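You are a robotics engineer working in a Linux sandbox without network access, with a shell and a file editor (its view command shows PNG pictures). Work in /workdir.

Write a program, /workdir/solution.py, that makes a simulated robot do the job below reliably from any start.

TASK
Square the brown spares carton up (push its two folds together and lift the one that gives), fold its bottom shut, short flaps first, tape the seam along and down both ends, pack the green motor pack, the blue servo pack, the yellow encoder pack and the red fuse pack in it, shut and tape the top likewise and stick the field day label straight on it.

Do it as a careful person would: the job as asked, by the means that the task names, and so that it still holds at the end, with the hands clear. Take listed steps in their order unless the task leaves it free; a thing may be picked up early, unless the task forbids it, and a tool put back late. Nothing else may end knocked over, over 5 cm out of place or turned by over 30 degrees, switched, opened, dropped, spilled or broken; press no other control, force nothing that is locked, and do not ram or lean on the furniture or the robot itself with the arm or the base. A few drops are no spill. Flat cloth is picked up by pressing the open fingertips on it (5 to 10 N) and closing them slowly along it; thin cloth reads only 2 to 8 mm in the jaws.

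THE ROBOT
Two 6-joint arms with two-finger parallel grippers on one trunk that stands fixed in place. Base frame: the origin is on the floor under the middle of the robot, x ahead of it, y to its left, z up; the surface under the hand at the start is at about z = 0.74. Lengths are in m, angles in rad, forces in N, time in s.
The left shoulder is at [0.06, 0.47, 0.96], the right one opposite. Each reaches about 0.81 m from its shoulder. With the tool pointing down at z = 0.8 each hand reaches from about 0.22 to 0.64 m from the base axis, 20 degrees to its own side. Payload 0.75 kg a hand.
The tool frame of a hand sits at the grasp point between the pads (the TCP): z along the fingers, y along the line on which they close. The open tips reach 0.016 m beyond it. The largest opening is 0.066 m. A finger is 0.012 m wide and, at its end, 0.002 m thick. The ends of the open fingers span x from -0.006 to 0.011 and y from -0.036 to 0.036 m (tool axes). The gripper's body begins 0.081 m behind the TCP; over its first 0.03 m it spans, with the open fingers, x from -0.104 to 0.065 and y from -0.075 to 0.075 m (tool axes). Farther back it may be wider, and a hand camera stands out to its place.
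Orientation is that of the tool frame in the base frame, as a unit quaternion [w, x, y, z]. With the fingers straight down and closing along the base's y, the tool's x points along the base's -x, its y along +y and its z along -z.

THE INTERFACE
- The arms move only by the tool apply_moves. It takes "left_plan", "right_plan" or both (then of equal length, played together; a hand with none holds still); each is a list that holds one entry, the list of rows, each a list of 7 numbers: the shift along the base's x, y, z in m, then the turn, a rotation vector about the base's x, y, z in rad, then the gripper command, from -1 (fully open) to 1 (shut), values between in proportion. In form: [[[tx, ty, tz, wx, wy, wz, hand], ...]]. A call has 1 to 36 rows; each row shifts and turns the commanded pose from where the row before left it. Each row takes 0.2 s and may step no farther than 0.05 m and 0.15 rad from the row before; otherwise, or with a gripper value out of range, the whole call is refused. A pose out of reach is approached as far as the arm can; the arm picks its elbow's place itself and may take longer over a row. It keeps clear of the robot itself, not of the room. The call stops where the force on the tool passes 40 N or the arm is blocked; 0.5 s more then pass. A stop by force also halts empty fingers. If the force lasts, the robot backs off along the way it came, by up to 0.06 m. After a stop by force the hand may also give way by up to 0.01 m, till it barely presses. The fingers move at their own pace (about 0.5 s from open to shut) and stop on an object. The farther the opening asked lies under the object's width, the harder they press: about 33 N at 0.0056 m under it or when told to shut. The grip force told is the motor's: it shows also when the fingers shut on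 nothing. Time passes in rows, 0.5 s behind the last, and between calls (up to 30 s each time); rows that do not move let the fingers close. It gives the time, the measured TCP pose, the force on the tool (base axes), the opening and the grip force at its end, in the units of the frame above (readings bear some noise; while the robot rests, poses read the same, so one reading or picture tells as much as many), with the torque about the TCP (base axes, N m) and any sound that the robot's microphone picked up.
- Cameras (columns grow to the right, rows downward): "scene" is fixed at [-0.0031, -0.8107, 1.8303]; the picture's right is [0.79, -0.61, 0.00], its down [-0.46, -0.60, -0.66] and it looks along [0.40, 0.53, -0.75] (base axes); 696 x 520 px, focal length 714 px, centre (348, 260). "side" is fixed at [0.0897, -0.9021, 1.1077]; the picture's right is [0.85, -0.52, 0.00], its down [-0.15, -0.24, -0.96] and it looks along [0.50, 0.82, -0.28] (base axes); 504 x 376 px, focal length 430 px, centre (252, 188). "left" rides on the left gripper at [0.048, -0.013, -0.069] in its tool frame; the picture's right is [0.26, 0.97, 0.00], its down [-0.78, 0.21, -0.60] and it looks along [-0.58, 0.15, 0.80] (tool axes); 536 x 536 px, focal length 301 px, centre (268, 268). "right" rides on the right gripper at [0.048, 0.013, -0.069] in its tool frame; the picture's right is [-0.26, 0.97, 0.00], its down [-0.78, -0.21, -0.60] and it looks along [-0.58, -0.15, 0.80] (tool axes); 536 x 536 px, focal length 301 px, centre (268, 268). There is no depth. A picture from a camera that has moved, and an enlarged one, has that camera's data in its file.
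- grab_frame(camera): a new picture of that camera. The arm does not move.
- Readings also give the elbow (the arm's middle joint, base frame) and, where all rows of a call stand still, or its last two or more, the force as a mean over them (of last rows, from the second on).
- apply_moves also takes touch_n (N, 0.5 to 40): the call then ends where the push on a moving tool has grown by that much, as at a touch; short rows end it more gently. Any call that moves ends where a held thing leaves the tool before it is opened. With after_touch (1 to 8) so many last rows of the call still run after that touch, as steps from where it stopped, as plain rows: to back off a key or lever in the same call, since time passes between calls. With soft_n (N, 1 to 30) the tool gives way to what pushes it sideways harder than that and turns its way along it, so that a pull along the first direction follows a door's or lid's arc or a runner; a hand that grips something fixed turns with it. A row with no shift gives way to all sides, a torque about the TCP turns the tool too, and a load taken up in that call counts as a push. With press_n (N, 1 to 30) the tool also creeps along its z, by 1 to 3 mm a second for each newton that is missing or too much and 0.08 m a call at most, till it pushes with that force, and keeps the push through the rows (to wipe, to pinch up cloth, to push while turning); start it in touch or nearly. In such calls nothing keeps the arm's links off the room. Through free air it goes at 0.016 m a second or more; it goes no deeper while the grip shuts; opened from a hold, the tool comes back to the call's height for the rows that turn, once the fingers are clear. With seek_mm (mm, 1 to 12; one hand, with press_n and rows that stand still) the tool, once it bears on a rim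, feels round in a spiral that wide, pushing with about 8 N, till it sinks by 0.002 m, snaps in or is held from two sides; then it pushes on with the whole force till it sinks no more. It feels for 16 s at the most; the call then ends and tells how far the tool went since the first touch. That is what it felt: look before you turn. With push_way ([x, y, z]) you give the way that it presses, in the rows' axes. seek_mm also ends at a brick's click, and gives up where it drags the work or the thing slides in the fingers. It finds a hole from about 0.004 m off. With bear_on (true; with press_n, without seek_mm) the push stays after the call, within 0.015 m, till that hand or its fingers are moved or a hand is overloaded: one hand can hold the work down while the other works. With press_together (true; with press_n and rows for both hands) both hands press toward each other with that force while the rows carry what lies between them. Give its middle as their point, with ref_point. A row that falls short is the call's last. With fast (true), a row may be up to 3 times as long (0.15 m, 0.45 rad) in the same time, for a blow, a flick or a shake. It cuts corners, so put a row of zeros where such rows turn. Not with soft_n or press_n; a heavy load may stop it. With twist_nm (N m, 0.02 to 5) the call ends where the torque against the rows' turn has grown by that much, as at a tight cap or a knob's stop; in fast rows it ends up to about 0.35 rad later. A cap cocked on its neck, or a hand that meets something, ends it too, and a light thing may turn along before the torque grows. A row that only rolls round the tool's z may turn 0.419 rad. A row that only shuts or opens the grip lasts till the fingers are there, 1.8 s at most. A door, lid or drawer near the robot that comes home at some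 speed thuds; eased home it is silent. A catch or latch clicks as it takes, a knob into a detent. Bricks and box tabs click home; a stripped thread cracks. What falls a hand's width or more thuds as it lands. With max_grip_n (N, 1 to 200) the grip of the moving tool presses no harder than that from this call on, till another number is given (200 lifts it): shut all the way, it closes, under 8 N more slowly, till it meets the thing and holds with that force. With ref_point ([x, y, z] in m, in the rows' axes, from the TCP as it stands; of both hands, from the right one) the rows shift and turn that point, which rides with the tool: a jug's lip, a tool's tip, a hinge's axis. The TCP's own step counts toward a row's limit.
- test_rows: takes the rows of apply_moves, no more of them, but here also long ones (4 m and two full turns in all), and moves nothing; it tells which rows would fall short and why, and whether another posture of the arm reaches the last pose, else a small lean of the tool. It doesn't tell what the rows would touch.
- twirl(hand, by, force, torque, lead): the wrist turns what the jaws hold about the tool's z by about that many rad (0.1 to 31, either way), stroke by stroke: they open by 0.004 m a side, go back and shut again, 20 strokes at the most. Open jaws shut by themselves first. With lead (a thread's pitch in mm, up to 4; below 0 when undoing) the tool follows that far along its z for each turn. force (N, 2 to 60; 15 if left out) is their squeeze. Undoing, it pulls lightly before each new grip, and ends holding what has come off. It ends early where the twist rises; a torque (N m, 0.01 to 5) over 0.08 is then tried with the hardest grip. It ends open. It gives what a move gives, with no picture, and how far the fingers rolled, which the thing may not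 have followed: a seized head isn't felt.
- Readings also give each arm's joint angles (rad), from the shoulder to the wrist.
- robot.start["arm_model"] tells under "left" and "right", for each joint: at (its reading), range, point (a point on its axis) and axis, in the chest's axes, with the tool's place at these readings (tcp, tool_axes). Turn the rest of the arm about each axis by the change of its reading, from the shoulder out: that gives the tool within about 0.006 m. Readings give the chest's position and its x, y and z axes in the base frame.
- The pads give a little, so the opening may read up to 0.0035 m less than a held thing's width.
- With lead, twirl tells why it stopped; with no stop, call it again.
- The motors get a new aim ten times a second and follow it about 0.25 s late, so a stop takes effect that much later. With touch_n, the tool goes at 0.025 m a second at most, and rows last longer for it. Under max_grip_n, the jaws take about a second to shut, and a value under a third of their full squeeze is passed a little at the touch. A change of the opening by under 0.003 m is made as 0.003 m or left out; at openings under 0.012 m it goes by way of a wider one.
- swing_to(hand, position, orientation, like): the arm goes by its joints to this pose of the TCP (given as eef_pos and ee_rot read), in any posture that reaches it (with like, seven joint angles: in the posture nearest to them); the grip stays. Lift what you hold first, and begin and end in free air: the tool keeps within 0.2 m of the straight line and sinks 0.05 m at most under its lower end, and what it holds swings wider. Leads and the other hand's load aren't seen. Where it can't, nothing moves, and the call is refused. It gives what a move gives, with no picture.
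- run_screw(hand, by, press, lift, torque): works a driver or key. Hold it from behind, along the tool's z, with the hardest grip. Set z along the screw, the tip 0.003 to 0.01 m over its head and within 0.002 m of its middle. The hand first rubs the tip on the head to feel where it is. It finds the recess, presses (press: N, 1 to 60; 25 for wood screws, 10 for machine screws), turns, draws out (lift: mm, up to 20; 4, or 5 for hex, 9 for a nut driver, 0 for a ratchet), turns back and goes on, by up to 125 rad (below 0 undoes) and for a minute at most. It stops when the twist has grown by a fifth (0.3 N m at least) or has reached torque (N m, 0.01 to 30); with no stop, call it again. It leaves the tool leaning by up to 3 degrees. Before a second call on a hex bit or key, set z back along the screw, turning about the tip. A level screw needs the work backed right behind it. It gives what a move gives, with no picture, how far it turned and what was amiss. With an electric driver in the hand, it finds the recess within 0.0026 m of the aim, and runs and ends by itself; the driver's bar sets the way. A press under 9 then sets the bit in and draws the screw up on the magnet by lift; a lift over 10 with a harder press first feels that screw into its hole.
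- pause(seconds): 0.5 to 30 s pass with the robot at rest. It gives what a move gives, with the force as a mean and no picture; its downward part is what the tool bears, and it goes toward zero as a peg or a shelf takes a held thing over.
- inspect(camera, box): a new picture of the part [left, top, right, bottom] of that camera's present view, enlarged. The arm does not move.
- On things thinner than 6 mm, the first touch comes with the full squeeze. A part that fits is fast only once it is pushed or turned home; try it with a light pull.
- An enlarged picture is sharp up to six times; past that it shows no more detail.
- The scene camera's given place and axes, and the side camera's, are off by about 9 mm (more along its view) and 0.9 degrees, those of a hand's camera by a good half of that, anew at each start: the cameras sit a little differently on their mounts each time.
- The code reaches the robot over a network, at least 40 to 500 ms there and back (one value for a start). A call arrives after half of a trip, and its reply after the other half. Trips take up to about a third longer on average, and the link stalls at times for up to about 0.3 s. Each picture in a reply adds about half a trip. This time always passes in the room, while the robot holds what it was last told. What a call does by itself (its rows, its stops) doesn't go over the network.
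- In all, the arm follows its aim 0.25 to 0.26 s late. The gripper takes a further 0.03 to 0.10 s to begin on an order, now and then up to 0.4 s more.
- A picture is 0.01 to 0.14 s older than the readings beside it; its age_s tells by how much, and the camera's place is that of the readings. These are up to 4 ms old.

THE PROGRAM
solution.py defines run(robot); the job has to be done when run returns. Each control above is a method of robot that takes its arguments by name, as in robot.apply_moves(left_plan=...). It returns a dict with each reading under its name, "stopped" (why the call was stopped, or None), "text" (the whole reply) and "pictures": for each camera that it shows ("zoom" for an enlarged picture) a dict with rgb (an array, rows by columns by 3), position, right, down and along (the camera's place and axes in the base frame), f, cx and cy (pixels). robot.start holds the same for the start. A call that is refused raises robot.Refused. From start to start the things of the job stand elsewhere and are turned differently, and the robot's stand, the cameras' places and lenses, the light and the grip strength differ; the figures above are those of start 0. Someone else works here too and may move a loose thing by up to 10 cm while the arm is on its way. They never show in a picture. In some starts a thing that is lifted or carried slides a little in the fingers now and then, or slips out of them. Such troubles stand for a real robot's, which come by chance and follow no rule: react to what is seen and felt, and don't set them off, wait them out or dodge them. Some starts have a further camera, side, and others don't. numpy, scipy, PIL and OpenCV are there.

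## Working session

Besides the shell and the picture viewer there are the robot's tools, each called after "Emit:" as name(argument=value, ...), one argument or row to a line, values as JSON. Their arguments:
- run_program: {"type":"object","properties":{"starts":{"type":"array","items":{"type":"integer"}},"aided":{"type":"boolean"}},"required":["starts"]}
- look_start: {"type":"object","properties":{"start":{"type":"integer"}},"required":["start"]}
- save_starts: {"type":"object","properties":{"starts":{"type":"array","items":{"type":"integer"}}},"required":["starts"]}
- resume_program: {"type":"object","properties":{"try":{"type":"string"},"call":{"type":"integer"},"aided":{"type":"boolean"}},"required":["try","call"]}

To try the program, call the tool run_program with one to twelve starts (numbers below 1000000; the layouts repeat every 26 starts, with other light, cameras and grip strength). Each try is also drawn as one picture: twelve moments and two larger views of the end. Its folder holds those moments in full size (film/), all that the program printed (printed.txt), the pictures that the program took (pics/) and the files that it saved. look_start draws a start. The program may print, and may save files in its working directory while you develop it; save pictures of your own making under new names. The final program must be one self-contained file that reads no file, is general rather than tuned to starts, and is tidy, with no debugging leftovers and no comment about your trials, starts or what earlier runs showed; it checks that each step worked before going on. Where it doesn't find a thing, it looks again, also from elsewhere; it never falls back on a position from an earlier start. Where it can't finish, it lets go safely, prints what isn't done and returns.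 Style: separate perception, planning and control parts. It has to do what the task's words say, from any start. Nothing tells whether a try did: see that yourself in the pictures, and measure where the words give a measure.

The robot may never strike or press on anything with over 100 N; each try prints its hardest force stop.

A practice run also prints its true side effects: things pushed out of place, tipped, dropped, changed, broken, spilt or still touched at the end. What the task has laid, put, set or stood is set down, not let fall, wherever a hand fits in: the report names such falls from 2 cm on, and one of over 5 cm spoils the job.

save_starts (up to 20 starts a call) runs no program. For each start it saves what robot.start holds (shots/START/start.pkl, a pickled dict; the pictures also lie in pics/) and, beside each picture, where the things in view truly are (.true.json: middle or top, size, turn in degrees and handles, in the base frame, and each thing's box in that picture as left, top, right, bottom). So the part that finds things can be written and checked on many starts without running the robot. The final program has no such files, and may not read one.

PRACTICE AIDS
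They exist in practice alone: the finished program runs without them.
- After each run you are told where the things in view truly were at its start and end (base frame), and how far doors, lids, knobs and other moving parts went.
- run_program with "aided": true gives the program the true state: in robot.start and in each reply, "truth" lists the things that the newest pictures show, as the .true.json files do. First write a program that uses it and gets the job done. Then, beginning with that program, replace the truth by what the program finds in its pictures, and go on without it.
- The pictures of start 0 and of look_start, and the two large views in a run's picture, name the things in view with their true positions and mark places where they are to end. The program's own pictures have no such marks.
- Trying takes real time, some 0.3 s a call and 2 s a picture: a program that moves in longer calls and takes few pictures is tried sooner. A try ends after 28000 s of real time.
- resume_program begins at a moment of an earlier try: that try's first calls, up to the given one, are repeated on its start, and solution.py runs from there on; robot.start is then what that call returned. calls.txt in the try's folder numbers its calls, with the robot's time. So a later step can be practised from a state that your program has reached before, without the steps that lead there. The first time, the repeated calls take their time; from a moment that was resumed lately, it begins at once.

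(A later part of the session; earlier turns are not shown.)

```bash
cd /workdir && cat src/j_job.py src/h_hands.py
```

```text
# ======================================================================
# Control: the job
# ======================================================================


class Job:
    """The steps of the job. Each one checks its result, and can be begun again after trouble."""

    def __init__(self, robot):
        self.troubles = (Trouble, robot.Refused)
        self.rig = Rig(robot)
        self.planner = Planner({side: self.rig[side].model for side in SIDES}, None)
        self.hands = Hands(self.rig, self.planner)
        self.eyes = Eyes(robot, self.rig)
        self.scout = Scout(self.eyes, self.hands)
        self.work = None  # the frame in which the carton is best worked on
        self.packed = {}  # the blocks of the packs in the carton, in its frame
        self.in_hand = None  # the name of what a hand holds, with its grasp
        self.gun_place = None

    @property
    def things(self):
        return self.planner.world.things

    @property
    def carton(self):
        return self.things["carton"]

    def steps(self):
        return [("finding the things", self.scout.survey),
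                ("making room", self.make_room),
                ("squaring the carton up", self.square),
                ("standing it bottom up", self.stand),
                ("folding its bottom shut", self.fold),
                ("taping its bottom", self.tape),
                ("turning it over", self.turn_over),
                ("opening its top wide", self.spread),
                *[("packing the " + TITLES[name], functools.partial(self.pack, name)) for name in PACKS],
                ("folding its top shut", self.fold),
                ("taping its top", self.tape),
                ("sticking the label on", self.label),
                ("clearing the hands", self.finish)]

    def attempt(self, words, step):
        for _ in range(5):
            try:
                step()
                return True
            except self.troubles as trouble:
                print("Trouble in %s: %s." % (words, trouble))
                self.recover()
        return False

    def recover(self):
        """Draw the hands clear, and set down what they hold."""
        def set_down():
            name, grasp = self.in_hand
            if self.rig[grasp.side].gap < (0.01 if name == "gun" else grasp.block.size[1] - 0.0045):
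                self.let_go(grasp.side)
            elif name == "gun":
                self.return_gun()
            else:
                self.put(name, grasp, grasp.block)

        actions = [functools.partial(self.hands.withdraw, side) for side in SIDES] + [set_down] * bool(self.in_hand)
        for action in actions:
            try:
                action()
            except self.troubles as trouble:
                print("Trouble in drawing clear: %s." % trouble)

    def let_go(self, side):
        self.hands.hold(side)
        self.in_hand = self.planner.world.lifted = None

    def approach(self, name, plan):
        """Bring the hands to the start of the move that plan() gives for a thing, seeing that it still lies there."""
        for _ in range(4):
            move, before = plan(), self.things[name]
            self.hands.begin(move)
            if self.scout.stays(name, list(move.paths)):
                if self.things[name] is not before:
                    move = plan()
                    self.hands.begin(move)
                return move
        raise Trouble("the %s doesn't stay put" % TITLES[name])

    def reach(self, paths, speed=0.15):
        """Go along paths in free air, and make sure to be at their ends."""
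        self.rig.go(paths, speed)
        self.rig.settle(list(paths))
        self.expect(paths, 0.008, "a hand is held up on its way")

    def expect(self, sides, tolerance, complaint):
        if any(self.rig[side].pose.gap(self.rig[side].aim)[0] > tolerance for side in sides):
            raise Trouble(complaint)

    def finish(self):
        for side in SIDES:
            self.hands.rest(side)

    # ---- the packs

    def take(self, name, side, stowing=False):
        grasp = self.approach(name, lambda: self.planner.grasp(name, side, self.things[name], stowing))
        self.reach(part(grasp, 1, 2))
        self.rig.go(part(grasp, 2), 0.06)
        self.expect([side], 0.008, "the hand doesn't get down to the " + TITLES[name])
        self.rig.set_jaws(side, min(grasp.block.size[:2]) - 0.008)
        misses = np.abs(self.rig[side].gap - 0.001 - grasp.block.size[:2])
        if misses.min() > 0.006:
            self.rig.set_jaws(side, grasp.gap)
            raise Trouble("the jaws missed the " + TITLES[name])
        if misses[0] < misses[1] - 0.003:
            grasp = grasp._replace(block=Block(grasp.block.pose, grasp.block.size[[1, 0, 2]]))
        self.hands.hold(side, Block(Pose(), grasp.block.size), grasp.grip)
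        self.in_hand = name, grasp
        self.planner.world.lifted = name
        self.rig.go({side: grasp.paths[side][1::-1]}, 0.1)
        return grasp

    def lower(self, grasp, path):
        """Set a held pack down along a path, and leave it."""
        side = grasp.side
        self.hands.travel(side, path)
        self.reach({side: path[1]}, 0.1)
        self.rig.go({side: path[2].pushing(-Z)}, 0.04)
        self.expect([side], 0.012, "the pack doesn't get down to its place")
        self.rig.go({side: path[2]})
        self.rig.set_jaws(side, grasp.block.size[1] + 0.009)
        self.let_go(side)
        self.rig.go({side: path[1::-1]}, 0.1)

    def put(self, name, grasp, block):
        self.lower(grasp, descent(block.pose * grasp.grip))
        self.things[name] = block
        self.scout.locate(name, sights=self.scout.sights([grasp.side]))

    def hand_over(self, name, side):
        grasp = self.take(name, side)
        self.put(name, grasp, self.planner.handing_over(name, grasp))

    def park(self, traffic):
        """Move the packs that are in the way."""
        planner = self.planner
        for _ in range(12):
            names = [name for name in PACKS if planner.in_the_way(name, traffic, self.work)]
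            if not names:
                return
            name, side = planner.first_to_move(names)
            if side == "right":
                self.hand_over(name, side)
            else:
                grasp = self.take(name, side)
                self.put(name, grasp, planner.parking(name, grasp, traffic))
        raise Trouble("the packs can't be got out of the way")

    def pack(self, name):
        planner = self.planner
        if not planner.can(planner.grasp, name, "right", self.things[name], True):
            self.hand_over(name, "left")
        self.scout.locate("carton")
        grasp = self.take(name, "right", True)
        sizes = {**{other: block.size for other, block in self.packed.items()}, name: grasp.block.size}
        release, lying = stowed(self.carton, name, sizes)
        self.lower(grasp, descent(release * grasp.grip, 0.16))
        del self.things[name]
        self.packed[name] = Block(self.carton.frame.inv() * lying, grasp.block.size)

    # ---- the carton

    def make_room(self):
        """Clear the packs away, and drag the flat carton to where both hands can square it up."""
        planner = self.planner
        self.work = self.work or planner.work_place()
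        for _ in range(8):
            way = planner.way(self.carton, planner.squaring_place(self.carton))
            self.park(planner.traffic(way, self.work))
            if len(way) == 1:
                return
            move = self.approach("carton", lambda: planner.drag(self.carton, way[1]))
            self.rig.go(part(move, 1, 2))
            self.rig.go(part(move, 2, -2), 0.05, 0.25)
            self.rig.go(part(move, -2))
            self.things["carton"] = way[1]
            self.scout.locate("carton")
        raise Trouble("the flat carton doesn't get to its place")

    def square(self):
        for above in (0, -0.003, 0.003, 0):
            if self.scout.locate("carton").angle > rad(86):
                return
            self.raise_walls(above)
        raise Trouble("the carton doesn't stay square")

    def raise_walls(self, above):
        """Push the two folds together so that the right one rises, and bend the walls on past square till they stay."""
        rig = self.rig
        self.approach("carton", lambda: Move(squaring(self.carton.frame), 0))
        frame, angle = self.carton.frame, math.degrees(self.carton.angle)
        rig.go({side: at_fold(frame, side, x, 0.015) for side, x in BESIDE_FOLDS.items()})
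        rig.go({side: at_fold(frame, side, x, 0, down=2) for side, x in BESIDE_FOLDS.items()}, 0.03)
        left, right = (frame.shifted(Z * (rig[side].pose(TIP)[2] - TABLE)) for side in SIDES)
        angle = angle if angle > 10 else math.degrees(FLAT)
        rig.go({"left": at_fold(left, "left", BESIDE_FOLDS["left"], 0.004)})
        self.reach({"left": at_fold(left, "left", STOP_AT_FOLD, 0.004),
                    "right": at_rising_fold(right, angle, outside=0.015, above=above)}, 0.05)
        rig.go({"left": at_fold(left, "left", STOP_AT_FOLD, 0, down=3)}, 0.03)
        pushes = [(angle, 3)] + [(rise, force) for rise, force in FOLD_PUSH if rise > angle]
        rig.go({"left": [at_fold(left, "left", STOP_AT_FOLD, 0, inward=force / 3, down=3) for _, force in pushes],
                "right": [at_rising_fold(right, rise, force, above=above) for rise, force in pushes]}, 0.045)
        rig.go({"right": at_rising_fold(right, 90, 2, 8)})
        rig.go({"left": leaving_fold(left)})
        rig.go({"right": [at_rising_fold(right, rise, 2, 8) for rise in OVERBEND]}, 0.06)
        rig.pause(8)
        rig.go({"right": [at_rising_fold(right, rise, above=0.004) for rise in OVERBEND[::-1]]
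                + [at_rising_fold(right, 88, above=0.03), at_rising_fold(right, 88, above=0.08)]}, 0.06)
        self.things["carton"] = Sleeve(frame, rad(88))

    def carry(self, goal, axis, rolls):
        """Take the carton between both hands, and set it down as the goal with their line on this axis."""
        rig = self.rig
        move = self.approach("carton", lambda: self.planner.carry(clamp_axis(self.carton), axis, rolls)[0])
        self.reach(part(move, 1, 2))
        rig.go(part(move, 2, 4), 0.05)
        if abs(norm(rig["left"].pose(TIP) - rig["right"].pose(TIP)) - 2 * END) > 0.015:
            raise Trouble("the hands haven't got the carton between them")
        rig.go(part(move, 4, -3), 0.06, 0.4)
        rig.go(part(move, -3, -2), 0.04)
        rig.go(part(move, -2), 0.1)
        self.things["carton"] = goal
        self.scout.locate("carton")

    def slide(self, frame):
        goal = self.carton.moved(frame)
        self.carry(goal, clamp_axis(goal), (0,))

    def arrange(self, anyway=False):
        """Slide the carton back to its work place if it has strayed. Between the hands it also comes quite square."""
        distance, angle = self.carton.frame.gap(self.work)
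        if anyway or distance > 0.015 or angle > rad(5):
            self.slide(self.work)

    def stand(self):
        self.carry(Carton(self.work, True, (0, 0, 0, 0)), self.work.shifted(Z * (FLAP + TALL / 2)), (90,))

    def turn_over(self):
        self.arrange()
        goal = Carton(self.work, False, (0, 0, 0, 0))
        self.carry(goal, clamp_axis(goal), (180, -180))

    def bend(self, bending, seconds, rests):
        """Bend two flaps and hold them for a while; returns the angles of all four as they are then seen to rest."""
        self.arrange()
        move = self.approach("carton", lambda: self.planner.on_flaps(bending, self.carton))
        self.reach(part(move, 1, 2))
        self.rig.go(part(move, 2, -3), 0.045)
        self.rig.pause(seconds)
        self.rig.go(part(move, -3), 0.08)
        flaps = np.degrees(self.carton.flaps)
        flaps[slice(0, 2) if bending is folding_short else slice(2, 4)] = rests
        self.things["carton"] = self.carton.folded(*flaps)
        return np.degrees(self.scout.locate("carton").flaps)

    def fold(self):
        if self.bend(folding_short, 10, 90)[:2].min() < 60:
            raise Trouble("a short flap doesn't stay down")
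        if self.bend(folding_long, 8, 52)[2:].min() < 30:
            raise Trouble("a long flap doesn't stay down")

    def spread(self):
        if self.bend(spreading, 3, -60)[2:].max() > -30:
            raise Trouble("a long flap doesn't stay out")

    # ---- the tape

    def take_gun(self):
        gun = self.scout.locate("gun")
        self.gun_place = self.gun_place or gun.frame
        grasp = self.approach("gun", self.planner.gun_grasp)
        self.reach(part(grasp, 1, 2))
        self.rig.go(part(grasp, 2), 0.05)
        self.rig.set_jaws("right", 0)
        if abs(self.rig["right"].gap - gun.handle.size[1]) > 0.0045:
            self.rig.set_jaws("right", grasp.gap)
            raise Trouble("the jaws missed the tape gun")
        self.hold_gun(grasp)
        self.rig.go({"right": grasp.paths["right"][1::-1]}, 0.08)
        self.hold_gun(grasp._replace(grip=sagged(grasp.grip, 0.5)))

    def hold_gun(self, grasp):
        self.hands.hold("right", Gun(Pose()), grasp.grip, GUN_WEIGHT, GUN_BALANCE)
        self.in_hand = "gun", grasp
        self.planner.world.lifted = "gun"

    def sight_gun(self):
        """See how the gun lies in the hand, which the left hand faces."""
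        hand, grasp = self.rig["right"].pose, self.in_hand[1]
        gun = find_held_gun([self.eyes.read(self.eyes.view(camera)) for camera in ("left", "scene")],
                            Gun(hand * grasp.grip.inv()))
        if gun is None:
            raise Trouble("the tape gun is not to be seen in the hand")
        self.hold_gun(grasp._replace(grip=gun.frame.inv() * hand))

    def return_gun(self):
        move = self.planner.gun_return(self.gun_place, self.in_hand[1].grip)
        path = move.paths["right"]
        self.hands.begin(move)
        self.reach({"right": path[1]})
        self.rig.go({"right": path[2]}, 0.03)
        self.things["gun"] = Gun(move.frame)
        self.let_go("right")
        self.rig.go({"right": path[2].shifted(-Z * 0.002)})
        self.rig.set_jaws("right", move.gap)
        self.rig.go({"right": path[1::-1]}, 0.1)

    def roll(self, run, speed, spin=0.6):
        self.rig.go({"right": taping(self.carton, self.in_hand[1].grip, [run])}, speed, spin)

    def meet(self, run):
        """Press the roller on an end of the carton, and take the carton to be where the roller comes to rest."""
        arm, roller = self.rig["right"], self.in_hand[1].grip.inv()(GUN_ROLLER)
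        seam = self.carton.frame.R[:, 1]
        for _ in range(3):
            self.roll(run, 0.03)
            beyond = (arm.pose(roller) - arm.aim(roller)) @ seam
            self.things["carton"] = self.carton.moved(self.carton.frame.shifted(beyond * seam))
            if abs(beyond) < 0.003:
                break

    def run_tape(self):
        """Hold the flaps shut with the left hand, and run the gun up one end, along the seam and down the other end."""
        def plan():
            return Move({"right": taping(self.carton, self.in_hand[1].grip), "left": holding_flaps(self.carton)}, MAX_GAP)

        rig = self.rig
        self.approach("carton", plan)
        self.sight_gun()
        self.hands.begin(plan())
        holding = holding_flaps(self.carton)
        rig.go({"left": holding[1]})
        rig.go({"left": holding[2]}, 0.05)
        self.things["carton"] = self.carton.folded(90, 90, 90, 90)
        self.reach({"right": taping(self.carton, self.in_hand[1].grip, ["come"])}, 0.06)
        self.meet("meet near end")
        self.roll("climb", 0.03)
        aside = holding_aside(self.carton)
        rig.go({"left": rig["left"].aim.slack().shifted(Z * 0.03 + self.carton.frame.R[:, 1] * 0.01)}, 0.06)
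        rig.set_jaws("left", 0)
        rig.go({"left": aside}, 0.06)
        self.roll("run", 0.04)
        self.roll("round", 0.02)
        rig.settle(["right"], tries=1)
        self.meet("meet far end")
        self.roll("cut", 0.02, 0.2)
        rig.go({"left": aside[0].shifted(Z * 0.05)}, 0.06)
        self.roll("leave", 0.12)

    def tape(self):
        if not self.in_hand:
            self.arrange(self.carton.inverted)
            self.take_gun()
        self.run_tape()
        self.return_gun()
        self.scout.locate("carton")
        if not all(tape_shown(self.scout.look_at_end(side), self.carton, side) for side in SIDES):
            raise Trouble("the tape doesn't run all along the seam and down both ends")

    # ---- the label

    def label(self):
        rig, planner = self.rig, self.planner
        self.scout.locate("feeder")
        goal = planner.labelling_place()
        if goal is not self.carton:
            self.slide(goal.frame)
        self.scout.locate("feeder", [planner.labelling()[0].side])
        way = self.approach("feeder", lambda: planner.labelling()[0])
        side, other = way.side, OTHER[way.side]
        self.reach(part(way, 1, 2))
        self.reach(part(way, 2, 3), 0.04)
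        rig.set_jaws(side, 0)
        rig.go(part(way, 3), 0.03)
        path = laying(way.place, way.flip, way.skew)
        self.hands.travel(side, path)
        self.reach({side: path[1]}, 0.05)
        rig.go({side: path[2:4]}, 0.03)
        dabs = [dabbing(way.place, x, way.tilt) for x in (0.031, 0.005, -0.033)]
        self.hands.travel(other, [dabs[0][0].shifted(Z * 0.05)] + sum(dabs, []), 0.03, other_stays=True)
        rig.go({other: dabs[0] + dabs[1][:2]}, 0.04)
        rig.set_jaws(side, 0.008)
        rig.go({side: path[4:]}, 0.03)
        rig.go({other: dabs[1][2:] + dabs[2] + [dabs[2][0].shifted(Z * 0.08)]}, 0.04)


def run(robot):
    job = Job(robot)
    steps = job.steps()
    for k, (words, step) in enumerate(steps):
        if not job.attempt(words, step):
            print("Not done: " + ", ".join(words for words, _ in steps[k:]) + ".")
            return
    print("The job is done.")


def part(move, first, last=None):
    """Some of a move's waypoints."""
    return {side: path[first:last] for side, path in move.paths.items()}


class Hands:
    """Takes the hands about the room on clear ways."""

    def __init__(self, rig, planner):
        self.rig, self.planner = rig, planner
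        self.held = dict.fromkeys(SIDES)  # balls that cover what each hand holds, in its tool frame

    def balls(self, side):
        return self.planner.balls(side, [self.rig[side].aim], self.rig[side].gap, self.held[side])

    def travel(self, side, path, gap=None, other_stays=False):
        """Bring a hand to the start of a path, in the posture that suits all of it. The other hand makes way."""
        arm, held = self.rig[side], self.held[side]
        margin, goal = arm.model.rate(path, arm.aimed)
        if margin < -0.2:
            raise Trouble("a move of the %s arm is out of reach" % side)
        widest = arm.gap if gap is None or held is not None else max(arm.gap, gap)

        def route():
            return self.planner.route(side, arm.aimed, goal, widest, held, self.balls(OTHER[side]))

        if np.abs(goal - arm.aimed).max() > 0.002:
            if not other_stays and (apart(self.planner.balls(side, along(path), widest, held), self.balls(OTHER[side])) < 0.05
                                    or not self.planner.can(route)):
                self.rest(OTHER[side])
            for q in route():
                self.rig.swing({side: q}, spin=0.7 if held is None else 0.4)
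        if gap is not None and held is None:
            self.rig.set_jaws(side, gap)

    def begin(self, move):
        for k, (side, path) in enumerate(move.paths.items()):
            there = self.rig[side].aim.gap(path[0])[0] < 0.02
            self.travel(side, path, move.gap, k > 0 or there and len(move.paths) > 1)

    def rest(self, side):
        self.travel(side, [self.planner.home(side)], other_stays=True)

    def hold(self, side, thing=None, grip=None, weight=0.0, balance=(0, 0, 0)):
        """Note what a hand holds from now on: a thing in its own frame, and the hand's pose in that frame."""
        arm = self.rig[side]
        self.held[side] = None if thing is None else swept(outline(thing), [grip.inv()])
        arm.weight, arm.balance = weight, np.zeros(3) if thing is None else grip.inv()(balance)

    def withdraw(self, side):
        """Draw a hand out of whatever it is doing: a little back, and up."""
        arm = self.rig[side]
        here = arm.pose
        inward = unit((arm.model.shoulder - here.p) * (1, 1, 0))
        rise = max(SAFE_LEVEL - 0.05 - here.p[2], 0)
        for height, back in ((rise, 0), (rise, 0.04), (rise / 2, 0.04), (0, 0)) if rise else ():
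            drawn = here.shifted(-here.R[:, 2] * 0.025)
            path = [here, drawn, drawn.shifted(Z * height + inward * back)]
            if self.planner.can(arm.track, along(path)):
                self.rig.go({side: path}, speed=0.08)
                break
        self.rig.take_over(side)


class Scout:
    """Keeps the planner's world up to date by looking at it."""

    def __init__(self, eyes, hands):
        self.eyes, self.hands, self.rig, self.planner = eyes, hands, hands.rig, hands.planner

    def sights(self, cameras):
        """Pictures from where the cameras are now."""
        return [self.eyes.read(self.eyes.view(camera), np.concatenate(
            [self.hands.balls(side) for side in SIDES if side != camera])) for camera in cameras]

    def look(self, target, sides, distance, around=0):
        """Pictures of a target by those of these hands that get to see it, from their shoulders' side or so far round."""
        sights = []
        for side in sides:
            view = side, target, distance, bearing(self.rig[side].model.shoulder - target) + rad(around), 35
            if self.hands.held[side] is None and self.planner.can(self.planner.watch, *view):
                self.hands.begin(self.planner.watch(*view))
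                sights += self.sights([side])
        return sights

    def look_at_end(self, side):
        """A picture of the end of the carton that is toward a hand, and of its top."""
        carton = self.planner.world.things["carton"]
        target = carton.frame((0, SIGN[side] * END, carton.top - 0.01))
        self.hands.begin(self.planner.watch(side, target, 0.24, bearing(target - carton.frame.p), 45))
        return self.sights([side])[0]

    def sweep(self):
        """Pictures of the whole table."""
        sights = []
        for side, y in (("left", 0.4), ("left", 0.2), ("left", 0), ("right", -0.1), ("right", -0.35), ("right", -0.6)):
            for x, around in ((0.36, 25), (0.54, -25)):
                sights += self.look(vec(x, y, TABLE), [side], 0.36, around)
        return sights + self.sights(["scene"])

    def survey(self):
        """Calibrate the arms and the cameras, and find everything."""
        rig, views = self.rig, []
        for side in SIDES:
            rig.take_over(side)
            rig.set_jaws(side, MAX_GAP)
        for k, poses in enumerate(zip(*(surveying(side, rig[side].model.shoulder) for side in SIDES))):
            rig.swing({side: rig[side].model.rate([pose], rig[side].aimed)[1] for side, pose in zip(SIDES, poses)})
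            views += [self.eyes.view(camera) for camera in SIDES + ("scene",) * (k in (0, len(SURVEY) - 1))]
        sights = self.eyes.calibrate(views)
        if self.chart(sights):
            missing = self.chart(sights + self.sweep())
            if missing:
                raise Trouble("not to be seen: " + ", ".join(TITLES[name] for name in missing))

    def chart(self, sights):
        """Make the world from these pictures; returns the names of the things that they don't show."""
        things = {name: thing for name in COLOURS if (thing := self.find(sights, name))}
        edge = table_edge(sights)
        known = [block for thing in things.values() for block in thing.blocks()]
        self.planner.world = World(edge, things, clutter(sights, edge, known))
        return [name for name in COLOURS if name not in things]

    @staticmethod
    def find(sights, name, guess=None):
        if name in PACKS:
            return find_pack(sights, name)
        if name != "carton":
            return find_gun(sights) if name == "gun" else find_feeder(sights)
        if guess is None:
            return find_flat_carton(sights)
        return find_sleeve(sights, guess) if isinstance(guess, Sleeve) else find_carton(sights, guess)

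    def locate(self, name, sides=None, sights=()):
        """Find a thing anew: in the pictures given, then from near where it was, then all over the table."""
        things, sights = self.planner.world.things, list(sights)
        target = middle(things[name])
        sides = sides or (SIDES if name == "carton" else ["left" if target[1] > -0.03 else "right"])
        distance = 0.4 if name == "carton" else 0.3
        looks = [functools.partial(self.look, target, sides, distance + more, around)
                 for more, around in ((0, 0), (0.06, 50), (0.06, -50))]
        for look in [list] * bool(sights) + looks + [self.sweep]:
            sights += look()
            if sights and (thing := self.find(sights, name, things[name])):
                things[name] = thing
                return thing
        raise Trouble("the %s is not to be seen" % TITLES[name])

    def stays(self, name, sides):
        """Whether a thing that these hands have come to is where it was taken to be. If not, it is found anew."""
        before = self.planner.world.things[name]
        sights = self.sights([side for side in sides if self.hands.held[side] is None])
        if name not in PACKS and shown_in_place(sights + self.sights(["scene"]), COLOURS[name], before):
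            return True
        now = self.locate(name, sights=sights if name in PACKS else ())
        return norm(middle(now) - middle(before)) < 0.015
```

```bash
cd /workdir && cat src/g_rig.py src/y_dev.py; cat st.py lg.sh mo.py
```

```text
# ======================================================================
# Control: moving the arms
# ======================================================================

ROW_TIME = 0.2


class Arm:
    """One arm: turns true tool poses into commands that make up for its offsets, sag and friction."""

    def __init__(self, side, start):
        self.side = side
        self.model = ArmModel(start["arm_model"][side], np.array(start["chest position"], float))
        self.offsets = np.zeros(6)  # true joint angles less the readings
        self.jaws = -1.0
        self.weight, self.balance = 0.0, np.zeros(3)  # of what it holds, in the tool frame
        self.update(start)
        self.hold()

    def update(self, reply):
        w, x, y, z = reply[self.side + "_ee_rot"]
        self.reported = Pose(reply[self.side + "_eef_pos"], Rotation.from_quat([x, y, z, w]).as_matrix())
        self.read = np.array(reply[self.side + "_joint angles"], float)[self.model.used]
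        self.force = np.array(reply[self.side + "_ft_force"], float)
        self.gap = float(reply[self.side + "_finger_gap"])

    def correct(self, offsets):
        self.offsets = offsets
        self.model.limits = self.model.ranges + np.column_stack([np.maximum(offsets, 0), np.minimum(offsets, 0)])

    @property
    def q(self):
        return self.read + self.offsets

    @property
    def pose(self):
        return self.model.chain(self.q)[0]

    def hold(self):
        """Take over the robot's own state after a stop: it aims at where it stands."""
        self.aim, self.sent, self.wanted = self.pose, self.reported, self.read
        self.lead, self.trim = np.zeros(6), np.zeros(6)

    def track(self, poses):
        track = self.model.follow(poses, self.q)
        if track is None or self.model.room(track) < 0:
            raise Trouble("a move of the %s arm is out of reach" % self.side)
        return track

    def bearing_load(self, pose, q):
        """The joint angles to aim at for the hand to be at a pose, whose true joint angles are q."""
        return q - self.offsets + self.model.give(q, pose.pushing(Z * self.weight, pose(self.balance)).load)

    def row(self, pose, q):
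        wanted = self.bearing_load(pose, q) + self.trim
        self.lead = np.clip(self.lead + 10 * (wanted - self.wanted), -JOINT_FRICTION, JOINT_FRICTION)
        command = self.model.chain(wanted + self.lead)[0]
        step = np.r_[command.p - self.sent.p, to_rotvec(command.R @ self.sent.R.T)]
        step[:3] *= min(1.0, 0.0495 / max(norm(step[:3]), 1e-9))
        step[3:] *= min(1.0, 0.149 / max(norm(step[3:]), 1e-9))
        self.sent = Pose(self.sent.p + step[:3], from_rotvec(step[3:]) @ self.sent.R)
        self.aim, self.wanted = pose, wanted
        return [float(v) for v in step] + [self.jaws]

    @property
    def aimed(self):
        return self.track([self.aim])[0]


class Rig:
    """Both arms. Goals are true tool poses, given as {side: pose or list of poses}."""

    def __init__(self, robot):
        self.robot = robot
        self.arms = {s: Arm(s, robot.start) for s in SIDES}
        self.heard = []

    def __getitem__(self, side):
        return self.arms[side]

    def note(self, reply):
        self.heard += [line for line in reply["text"].splitlines() if line.startswith("heard")]
        for arm in self.arms.values():
            arm.update(reply)
        return reply

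    def jump(self, side, q):
        """Let the robot go to these near joint angles by its own way; its aim is known from then on."""
        arm = self[side]
        aim = arm.model.chain(q)[0]
        wanted, like = arm.bearing_load(aim, q), np.zeros(7)
        like[arm.model.used] = wanted
        command = arm.model.chain(wanted)[0]
        x, y, z, w = Rotation.from_matrix(command.R).as_quat()
        reply = self.note(self.robot.swing_to(hand=side, position=command.p.tolist(), orientation=[w, x, y, z],
                                              like=like.tolist()))
        arm.hold()
        if reply["stopped"]:
            raise Trouble(reply["stopped"])
        arm.aim, arm.sent, arm.wanted = aim, command, wanted

    def take_over(self, side):
        self.jump(side, self[side].q)

    def play(self, paths):
        """Send each hand's poses, one a row."""
        tracks = {s: list(zip(poses, self[s].track(poses))) for s, poses in paths.items()}
        for first in range(0, max(len(t) for t in tracks.values()), 36):
            plans = {s + "_plan": [[self[s].row(*step) for step in t[first:first + 36]]] for s, t in tracks.items()}
            reply = self.note(self.robot.apply_moves(**plans))
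            if reply["stopped"]:
                for side in tracks:
                    self[side].hold()
                raise Trouble(reply["stopped"])
            if "out of reach" in reply["text"]:
                for side in tracks:
                    self.take_over(side)
                raise Trouble("a move fell short")

    def go(self, paths, speed=0.15, spin=0.6):
        """Move through waypoints along straight lines; the hands reach their n-th waypoints together."""
        paths = {s: [self[s].aim] + (p if isinstance(p, list) else [p]) for s, p in paths.items()}
        legs = max(len(p) for p in paths.values()) - 1
        paths = {s: p + [p[-1]] * (legs + 1 - len(p)) for s, p in paths.items()}
        steps = {s: [] for s in paths}
        for i in range(legs):
            seconds = 0.0
            for s, p in paths.items():
                distance, angle = p[i].gap(p[i + 1])
                seconds = max(seconds, distance / speed, angle / spin, norm(p[i + 1].load - p[i].load) / 12)
                if distance > 0.05:
                    self[s].trim = np.zeros(6)
            rows = max(1, math.ceil(seconds / ROW_TIME - 1e-6))
            for s, p in paths.items():
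                steps[s] += [p[i].toward(p[i + 1], k / rows) for k in range(1, rows + 1)]
        self.play(steps)

    def set_jaws(self, side, gap):
        jaws = float(np.clip(1 - 2 * gap / MAX_GAP, -1, 1))
        if jaws != self[side].jaws:
            self[side].jaws = jaws
            self.play({side: [self[side].aim]})

    def settle(self, sides, tolerance=0.0015, tries=2):
        """In free air, bring the hands onto their aims by making up for what the joints still miss."""
        for _ in range(tries):
            late = [self[s] for s in sides if self[s].pose.gap(self[s].aim)[0] > tolerance]
            for arm in late:
                arm.trim = arm.trim + np.clip(arm.aimed - arm.q, -0.03, 0.03)
            if late:
                self.play({arm.side: [arm.aim] for arm in late})

    def swing(self, goals, speed=0.22, spin=0.7):
        """Go to joint angles. The robot's own planner takes a wrist through its straight posture."""
        starts, rows = {}, 0
        for side, goal in goals.items():
            arm = self[side]
            arm.trim = np.zeros(6)
            stops = arm.model.stops(arm.aimed, goal)
            if len(stops) > 2:
                self.swing({side: stops[1]}, speed, spin)
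                self.jump(side, stops[2])
            starts[side] = arm.aimed
            probe = [arm.model.chain(q)[0] for q in np.linspace(starts[side], goal, 13)]
            seconds = 12 * max(max(np.divide(a.gap(b), (speed, spin))) for a, b in zip(probe, probe[1:]))
            rows = max(rows, math.ceil(seconds / ROW_TIME - 0.01))
        if rows:
            self.play({s: [self[s].model.chain(q)[0] for q in np.linspace(starts[s], goals[s], rows + 1)[1:]] for s in goals})

    def pause(self, seconds):
        self.note(self.robot.pause(seconds=seconds))


class Eyes:
    """Takes pictures and places them with the calibration."""

    def __init__(self, robot, rig):
        self.robot, self.rig = robot, rig
        self.calibration = Calibration({side: rig[side].model for side in SIDES})
        self.gains = {}

    def view(self, camera):
        return View(self.robot.grab_frame(camera=camera)["pictures"][camera], camera, self.rig.arms.get(camera))

    def read(self, view, hiding=None):
        """The view as a sight, without what lies behind the hiding balls."""
        self.calibration.place(view)
        if hiding is not None:
            view.cover(hiding)
        return Sight(view, self.gains[view.camera])

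    def calibrate(self, views):
        if self.calibration.fit(views) > 0.003:
            raise Trouble("the pictures don't agree well enough to calibrate the arms")
        for camera in Calibration.CAMERAS:
            self.gains[camera] = white_balance([view for view in views if view.camera == camera])
        for side in SIDES:
            self.rig[side].correct(self.calibration.offsets(side))
            self.rig.take_over(side)
        return [self.read(view) for view in views]


# ---------------------------------------------------------------- development helpers
import pickle, json, os, glob, io, time, traceback
np.set_printoptions(precision=3, suppress=True, linewidth=170)
_G = globals()


class _P(pickle.Pickler):
    def persistent_id(self, o):
        if isinstance(o, type) and _G.get(o.__name__) is o and o.__module__ == Pose.__module__: return o.__name__
        if isinstance(o, Tap): return '@robot'


def dumps(o):
    b = io.BytesIO(); _P(b).dump(o); return b.getvalue()


def loads(b, robot=None):
    class U(pickle.Unpickler):
        def persistent_load(self, k): return robot if k == '@robot' else _G[k]
    return U(io.BytesIO(b)).load()


class Tap:
    """Wraps the robot; logs every call and keeps the newest truth."""
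    def __init__(self, robot):
        self._r = robot; self.start = robot.start; self.Refused = robot.Refused
        self.truth = {}; self.n = 0; self.k = 0; self.job = None; self.last = robot.start; self.log = open('log.txt', 'w')
        self._take(robot.start)
    def _take(self, r):
        self.fresh = set()
        for t in r.get('truth') or []:
            k = t['name'].replace('brown spares ', ''); self.truth[k] = t; self.fresh.add(k)
        if 'left_eef_pos' in r: self.last = r
    def say(self, *a):
        self.log.write('# ' + ' '.join(str(x) for x in a) + '\n'); self.log.flush()
    def __getattr__(self, name):
        f = getattr(self._r, name)
        def call(**k):
            try: r = f(**k)
            except self.Refused as e:
                self.say('REFUSED', name, e); raise
            self.n += 1; self._take(r)
            o = {a: b for a, b in k.items() if not a.endswith('_plan') and a not in ('position', 'orientation', 'like')}
            n = [(a[0], len(b[0])) for a, b in k.items() if a.endswith('_plan')]
            who = [f.name for f in traceback.extract_stack()[:-1] if f.name not in ('play', 'go', 'run', '<module>', 'call', 'wrapped')][-3:]
            s = '%d %s %s%s t=%s %s' % (self.n, name[:5], n or '', o or '', self.last.get('time_s'), '/'.join(who))
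            if r.get('stopped'): s += ' STOP=' + str(r['stopped'])
            if 'left_eef_pos' in r and name != 'grab_frame':
                for h in SIDES:
                    if self.job and (h + '_plan' in k or k.get('hand') == h or name == 'pause'):
                        a = self.job.rig[h]; q = np.array(r[h + '_joint angles'])[a.model.used] + a.offsets; m = a.model.chain(q)[0]
                        s += ' |%s p%s e%s f%s g%.0f' % (h[0], m.p, ((m.p - a.aim.p) * 1000).round().astype(int), np.round(r[h + '_ft_force']).astype(int), 1000 * r[h + '_finger_gap'])
                extra = [l for l in r['text'].split('\n') if not l.startswith(('time_s', 'left_', 'right_', 'chest', 'truth', 'left joints', 'right joints', 'stops so far')) and l.strip()]
                if extra: s += ' || ' + '; '.join(extra)[:400]
            self.log.write(s + '\n'); self.log.flush()
            return r
        return call


def snap(tap, name, cam='scene', centre=None, size=0.5):
    """Saves a picture, enlarged about a point if one is given."""
    if centre is None:
        p = tap.grab_frame(camera=cam)['pictures'][cam]
    else:
        c = tap.cams[cam]; d = np.array(centre) - c['position']; z = d @ c['along']
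        u, v = c['cx'] + c['f'] * (d @ c['right']) / z, c['cy'] + c['f'] * (d @ c['down']) / z
        W, H = 2 * c['cx'], 2 * c['cy']; w = min(W, c['f'] * size / z) / 2; h = w * H / W
        u = min(max(u, w), W - w); v = min(max(v, h), H - h)
        p = tap.inspect(camera=cam, box=[int(u - w), int(v - h), int(u + w), int(v + h)])['pictures']['zoom']
    im = np.ascontiguousarray(p['rgb'][..., ::-1]); im = (255 * (im / 255.) ** 0.75).astype(np.uint8)
    cv2.putText(im, name, (5, 20), 0, 0.7, (0, 255, 255), 2)
    cv2.imwrite('s_%03d_%s.png' % (tap.n, name), im)
    return p


fp = lambda F: '(%.3f %.3f %.1f)' % (*F.p[:2], math.degrees(F.yaw))


def describe(t):
    if isinstance(t, Sleeve): return 'sleeve%s %.0f' % (fp(t.frame), math.degrees(t.angle))
    if isinstance(t, Carton): return 'carton%s %s %s' % (fp(t.frame), 'inv' if t.inverted else 'up', np.degrees(t.flaps).round())
    if isinstance(t, Block): return 'block%s h%.3f' % (fp(t.pose), t.size[2])
    return 'None' if t is None else fp(t.frame)


def true_carton(tap):
    T = tap.truth; s = ''
    if 'carton inside' in tap.fresh: s += ' in %s y%s t%s' % (T['carton inside']['top'], T['carton inside']['yaw'], T['carton inside'].get('tilt'))
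    for k in sorted(T):
        if 'now' in T[k] and k in tap.fresh: s += ' %s=%d' % (''.join(w[0] for w in k.split()[1:3]), T[k]['now'])
    return s


def gunstate(job, tap, tag=''):
    """In-hand error of the gun from truth."""
    a = job.rig['right']; tap.grab_frame(camera='right'); t = tap.truth['red tape gun']; G = a.pose * job.in_hand[1].grip.inv()
    c, h = G.inv()(np.array(t['centre'])), G.inv()(np.array(t['handles'][0])); d = c - h
    tap.say(tag, 'gun c', (c * 1000).round(), 'pitch %.1f pry %.1f' % (math.degrees(math.atan2(d[2], d[0])), math.degrees(math.atan2(d[1], d[0]) - math.atan2(0.0173, 0.0937))), '' if 'red tape gun' in tap.fresh else 'stale')


def ends(job, tap):
    """Close pictures of both ends of the carton."""
    c = job.carton
    for side in SIDES:
        way = SIGN[side] * c.frame.R[:, 1]; target = c.frame((0, SIGN[side] * END, c.top - 0.02))
        opts = [(0.01 * abs(sl - 55) + 0.005 * abs(a), Move({side: [watching(target, turn(Z, rad(a)) @ way, 0.24, sl)]}, MAX_GAP)) for sl in (35, 45, 55, 65) for a in (0, 20, -20, 40, -40)]
        job.hands.begin(choose(opts, job.planner.margins, 'look')); snap(tap, 'end', side)


def after(job, name, extra):
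    """Runs extra() after each call of a Job method."""
    f = getattr(Job, name)
    def g(self, *a):
        r = f(self, *a); extra(); return r
    setattr(Job, name, g)


def dev_run(robot, until=None, hook=None, state=None):
    tap = Tap(robot); first = 0
    if state:
        fn, = glob.glob('/workdir/runs/%s_start*/state_*_%s.pkl' % tuple(state.split(':'))) if '_' not in state else glob.glob('/workdir/runs/%s/state_*_%s.pkl' % tuple(state.split(':')))
        first, job, tap.cams, tap.n, truth, last = loads(open(fn, 'rb').read(), tap); tap.truth = {**truth, **tap.truth}; tap.last = last
    else:
        tap.cams = {c: {k: v for k, v in p.items() if k != 'rgb'} for c, p in robot.start['pictures'].items()}; job = Job(tap)
    tap.job = job; _G['TAP'] = tap

    def logged(name):
        f = _G[name]
        def wrapped(sights, *a):
            t0 = time.process_time(); r = f(sights, *a)
            tap.say(name, a[0] if a and isinstance(a[0], str) else '', describe(r) if not isinstance(r, Pose) else (r.p, np.degrees(to_rotvec(r.R))), '%.1fs' % (time.process_time() - t0),
                    ('TRUE' + true_carton(tap)) if 'carton' in name or 'sleeve' in name else '')
            if len(sights) < 8: open('f_%03d_%s.pkl' % (tap.n, name), 'wb').write(dumps(([(s.view, job.eyes.gains[s.view.camera]) for s in sights], a, r)))
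            return r
        _G[name] = wrapped
    for name in [n for n in _G if n.startswith('find_')]: logged(name)
    init = Trouble.__init__
    def trouble(self, *a):
        Exception.__init__(self, *a)
        if 'choose' not in [f.name for f in traceback.extract_stack()[-2:]]: tap.say('TROUBLE', *a)
    Trouble.__init__ = trouble
    now = [first]
    def dump():
        last = {k: v for k, v in tap.last.items() if k in ('time_s',)}
        open('state_%02d_%d.pkl' % (now[0], tap.n), 'wb').write(dumps((now[0], job, tap.cams, tap.n, tap.truth, last)))
    approach = Job.approach
    def dumping(self, *a):
        if not glob.glob('state_*_%d.pkl' % tap.n): dump()
        return approach(self, *a)
    Job.approach = dumping
    if hook and hook(job, tap): return job
    for i, (words, step) in enumerate(job.steps()):
        if i < first: continue
        now[0] = i
        for f in glob.glob('state_*_%d.pkl' % tap.n): os.remove(f)
        dump()
        if i == until: print('until', tap.n, tap.last['time_s']); return job
        tap.say('STEP', i, words, tap.n)
        if not job.attempt(words, step): print('FAILED at', i, tap.n); return job
    print('done', tap.n, tap.last['time_s'])
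    return job
exec(open('lib.py').read())
import sys,time
class Refused(Exception): pass
def state(s):
    fn,=glob.glob('/workdir/runs/%s/state_*_%s.pkl'%tuple(s.split(':')))
    return loads(open(fn,'rb').read())[1]
#!/bin/bash
# lg.sh run_start first last : compact log between call numbers
awk -v a=${2:-0} -v b=${3:-99999} '/^[0-9]/{n=$1} n>=a && n<=b' /workdir/runs/$1/log.txt | grep -v "grab_" | grep -v "${4:-travel/swing}" | sed -E "s/ apply \[[^]]*\]//; s/ +/ /g; s/\[ /[/g; s/ \]/]/g; s/([^0-9])0\.([0-9])/\1.\2/g; s/ t=([0-9]+)\.[0-9]/ \1s/; s/the commanded pose is now the measured one//; s/\(the readings are from after the stop\)//" | cut -c1-${W:-200}
import sys,glob,cv2,numpy as np
fs=[f for a in sys.argv[3:] for f in sorted(glob.glob('/workdir/runs/'+a))]; cols=int(sys.argv[1]); H=int(sys.argv[2]); ims=[]
for f in fs:
    i=cv2.imread(f); i=cv2.resize(i,(int(i.shape[1]*H/i.shape[0]),H),interpolation=cv2.INTER_AREA); cv2.putText(i,f.split('/')[-1][:-4],(4,H-6),0,0.5,(0,255,255),1); ims.append(i)
W=max(i.shape[1] for i in ims); ims=[np.pad(i,((0,0),(0,W-i.shape[1]),(0,0))) for i in ims]; ims+=[ims[0]*0]*(-len(ims)%cols)
cv2.imwrite('/workdir/v/a.png',np.vstack([np.hstack(ims[k:k+cols]) for k in range(0,len(ims),cols)])); print(len(fs))
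```

```bash
cd /workdir && W=260 ./lg.sh 073_start8 294 400; ls runs/073_start8 | head -50
```

```text
296 574s begin/travel/set_jaws |l p[.283 -.07 1.021] e[-1 -1 2] f[-2 6 0] g45
298 580s begin/travel/set_jaws |r p[.471 -.34 1.017] e[1 -4 1] f[0 0 0] g45
302 584s slide/carry/reach |l p[.294 -.084 .862] e[-1 1 3] f[0 -1 2] g45 |r p[.459 -.324 .858] e[-1 -2 2] f[1 0 1] g45
303 585s carry/reach/settle |l p[.294 -.083 .857] e[-1 1 -2] f[-1 5 0] g45 |r p[.461 -.321 .855] e[2 1 -1] f[-5 0 1] g45
304 586s carry/reach/settle |l p[.295 -.085 .86] e[1 -1 0] f[0 3 -1] g45 |r p[.458 -.322 .853] e[-2 0 -4] f[6 -1 -2] g45
305 588s g/slide/carry |l p[.304 -.107 .851] e[-3 -5 2] f[-11 17 1] g45 |r p[.447 -.315 .844] e[0 -11 -3] f[13 -11 -2] g45
306 591s g/slide/carry |l p[.319 -.095 .844] e[0 -4 -5] f[-2 6 -2] g45 |r p[.423 -.325 .844] e[0 -11 -3] f[10 -13 -3] g45
307 592s g/slide/carry |l p[.319 -.095 .844] e[0 -4 -3] f[-6 14 0] g45 |r p[.423 -.325 .843] e[0 -12 -1] f[6 -12 2] g45
308 596s g/slide/carry |l p[.3 -.056 1.017] e[-3 -1 -2] f[0 0 -3] g45 |r p[.439 -.351 1.014] e[-1 -2 -2] f[1 1 -3] g45
310 598s begin/travel/set_jaws |l p[.262 .034 1.094] e[-1 1 -1] f[2 -4 0] g66
313 604s begin/travel/set_jaws |r p[.237 -.318 1.171] e[-1 -2 -1] f[1 1 1] g66
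# find_carton carton(.376 -.202 26.4) inv [81. 84. 52. 61.] .1s TRUE in [.372, -.192, .911] y-62.0 tNone bb=52 bw=92 fb=52 ft=0 lb=89 lt=13 lw=87 rb=93 rw=87
315 inspe {'camera': 'scene', 'box': [70, 109, 516, 442]} 604s g/<lambda>/snap
# find_gun (.433 -.630 15.9) .2s 
319 613s begin/travel/set_jaws |r p[.404 -.659 .931] e[2 -2 0] f[-2 1 0] g52
322 616s tape/take_gun/reach |r p[.401 -.658 .796] e[-1 -1 0] f[0 0 1] g52
323 617s take_gun/reach/settle |r p[.403 -.656 .794] e[0 1 -2] f[1 0 1] g52
324 618s take_gun/reach/settle |r p[.404 -.658 .796] e[1 -1 0] f[0 -1 -3] g52
325 620s <lambda>/tape/take_gun |r p[.402 -.657 .762] e[-1 0 1] f[-4 2 12] g52
326 622s tape/take_gun/set_jaws |r p[.404 -.659 .763] e[2 -2 2] f[0 1 6] g22
327 625s <lambda>/tape/take_gun |r p[.404 -.659 .933] e[2 -2 2] f[1 -1 -7] g22
# find_held_gun (.437 -.317 -63.1) .2s 
338 650s <lambda>/tape/run_tape |l p[.353 -.156 .987] e[-4 -1 2] f[0 -2 1] g66
339 652s <lambda>/tape/run_tape |l p[.354 -.154 .935] e[-2 1 0] f[2 -3 20] g66
340 655s tape/run_tape/reach |r p[.421 -.275 1.041] e[1 -2 5] f[0 -1 -2] g22
341 656s run_tape/reach/settle |r p[.419 -.272 1.035] e[-1 0 -1] f[0 0 -2] g22
342 658s g/meet/roll |r p[.414 -.26 1.037] e[3 -3 0] f[1 -8 -3] g22
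# met carton(.377 -.202 26.4) inv [90. 90. 90. 90.] [1. -7.8 -2.8]
343 665s tape/run_tape/roll |r p[.381 -.191 1.098] e[3 -2 -6] f[0 -3 5] g22 || heard: rip, rip
344 667s <lambda>/tape/run_tape |l p[.352 -.148 .967] e[0 -3 2] f[4 -6 -1] g66
345 668s tape/run_tape/set_jaws |l p[.352 -.148 .966] e[0 -2 1] f[1 -2 -2] g0
346 671s <lambda>/tape/run_tape |l p[.404 -.121 .935] e[2 1 1] f[2 -3 18] g0
347 678s tape/run_tape/roll |r p[.279 .012 1.047] e[2 -2 -3] f[1 -4 2] g22 || heard: rip, rip, rip, rip, rip
348 683s tape/run_tape/roll |r p[.252 .054 1.028] e[-5 1 10] f[-1 2 0] g22
349 684s tape/run_tape/settle |r p[.255 .054 1.017] e[-3 1 -1] f[-1 -4 -4] g22 || heard: rip
350 685s g/meet/roll |r p[.261 .043 1.006] e[0 -4 -11] f[-3 11 -6] g22 || heard: rip
351 686s g/meet/roll |r p[.262 .041 1.008] e[0 -3 -10] f[-3 11 -6] g22
352 687s g/meet/roll |r p[.262 .039 1.009] e[-2 -2 -8] f[-4 12 -5] g22
# met carton(.380 -.209 26.4) inv [90. 90. 90. 90.] [-3.6 11.5 -5.3]
353 695s tape/run_tape/roll |r p[.287 -.005 1.042] e[1 -2 7] f[0 -5 -4] g23 || heard: rip, snap
354 698s <lambda>/tape/run_tape |l p[.403 -.121 1.013] e[1 1 -6] f[1 0 -3] g0
355 703s tape/run_tape/roll |r p[.427 -.288 1.156] e[1 -2 5] f[4 3 -3] g23
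359 719s tape/return_gun/reach |r p[.402 -.658 .799] e[1 -2 2] f[0 0 -2] g22
360 720s return_gun/reach/settle |r p[.399 -.657 .795] e[-2 -1 -1] f[-1 0 -2] g22
361 721s return_gun/reach/settle |r p[.401 -.654 .795] e[0 2 -2] f[2 -2 -8] g22
362 723s <lambda>/tape/return_gun |r p[.403 -.656 .765] e[3 1 3] f[-3 2 1] g22
363 724s <lambda>/tape/return_gun |r p[.404 -.656 .763] e[4 1 4] f[1 0 14] g22
364 726s tape/return_gun/set_jaws |r p[.405 -.656 .764] e[5 1 4] f[0 0 -1] g52
365 729s <lambda>/tape/return_gun |r p[.401 -.66 .931] e[0 -4 -1] f[1 0 -2] g52
367 733s begin/travel/set_jaws |l p[.272 .024 1.081] e[1 2 -2] f[2 -4 0] g66
370 739s begin/travel/set_jaws |r p[.242 -.324 1.162] e[-1 -4 2] f[1 0 -2] g66
# find_carton carton(.380 -.206 30.7) inv [81. 81. 90. 73.] .1s TRUE in [.375, -.196, .911] y-58.0 tNone bb=90 bw=92 fb=90 ft=0 lb=90 lt=13 lw=87 rb=92 rw=87
# left [[.3799999952316284, .3799999952316284, .9700000286102295, .9599999785423279, .41999998688697815, .4099999964237213], [.3799999952316284, .3799999952316284, 1.0199999809265137, 1.0, .4099999964237213, .4099999964237213], [.38999998569488525, .3899999856
# right [[.38999998569488525, .38999998569488525, 1.159999966621399, 1.2000000476837158, .4099999964237213, .4000000059604645], [.4000000059604645, .4000000059604645, 1.1799999475479126, 1.149999976158142, .4000000059604645, .4099999964237213], [.4099999964237
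# TROUBLE the tape doesn't run all along the seam and down both ends
calls.txt
f_314_find_carton.pkl
f_317_find_gun.pkl
f_336_find_held_gun.pkl
f_371_find_carton.pkl
film
film.png
log.txt
pics
printed.txt
s_315_c.png
s_373_end.png
s_375_end.png
solution.py
state_05_294.pkl
state_05_317.pkl
state_05_327.pkl
```

```bash
cd /workdir && ls runs | tail -40; cat runs/046_start25/printed.txt | tail -60 | cut -c1-260
```

```text
048_start25
049_start25
050_start25
051_start25
052_start25
053_start25
054_start25
055_start25
056_start0
056_start11
056_start12
056_start13
056_start17
056_start2
056_start20
056_start24
056_start3
056_start5
056_start8
056_start9
057_start0
057_start13
057_start8
058_start8
059_start8
060_start8
061_start0
061_start8
062_start8
063_start8
064_start8
065_start8
066_start8
067_start8
068_start8
069_start8
070_start8
071_start8
072_start8
073_start8
off s -144 h -56 lat -1 al 59.3 roll 0.5  gun c [-0. -1. -1.] pitch -0.1 pry -0.3 gap 0.0218 m [0.03, -0.12, -0.09] f [ 5.2  3.3 -5.5]  214
    [] [ 0.66 -0.05  2.03 -1.16  0.46 -2.39] [0.429, -0.185, 0.911] -60.0
up s -120 h 23 lat 5 al 59.8 roll -0.6  gun c [ 0.  0. -2.] pitch -2.8 pry 1.6 gap 0.0221 m [0.2, 0.05, 0.07] f [ 1.3  0.6 -6.9]  217
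    ['rip'] [ 0.72 -0.11  1.84 -0.85  0.63 -2.73] [0.431, -0.179, 0.911] -57.0
corner s -93 h 11 lat -0 al 59.1 roll 0.4  gun c [ 1. -0. -1.] pitch -1.4 pry 1.6 gap 0.0221 m [-0.5, -0.26, 0.0] f [ 1.   3.1 11.7]  219
    ['rip', 'rip'] [ 0.81 -0.08  1.84 -0.92  0.69 -2.63] [0.428, -0.181, 0.911] -57.0
top s -61 h 9 lat -3 al 57.3 roll 1.6  gun c [-0.  1. -2.] pitch -0.7 pry 2.0 gap 0.0221 m [-0.67, -0.46, 0.1] f [-0.7 -3.3  5.5]  221
    ['rip'] [ 0.92 -0.03  1.79 -0.97  0.8  -2.56] [0.427, -0.181, 0.911] -57.0
 |l p[ 0.456 -0.098  0.934] e[-0.  2.  2.] r[ 0.  0. -0.] f[-1.  1. 25.] g0.0 |r p[ 0.437 -0.17   1.101] e[ 2. -2. -5.] r[-3. -0.  1.] f[ 0. -2.  6.] g22.1
mid s 40 h 8 lat -1 al 45.7 roll 0.4  gun c [-0.  0. -1.] pitch -0.8 pry 2.1 gap 0.0221 m [-0.42, -0.18, 0.06] f [-0.6 -5.1  1.6]  227
    ['rip, rip, rip'] [ 1.26  0.27  1.51 -1.17  1.18 -2.4 ] [0.429, -0.18, 0.911] -57.0
end s 100 h 6 lat 1 al 31.7 roll 0.0  gun c [-1.  1. -1.] pitch -0.5 pry 2.2 gap 0.0221 m [-0.56, -0.27, 0.09] f [-0.4 -6.7  1.2]  230
    ['rip, rip'] [ 1.42  0.61  1.17 -1.27  1.42 -2.52] [0.429, -0.18, 0.911] -57.0
231
```

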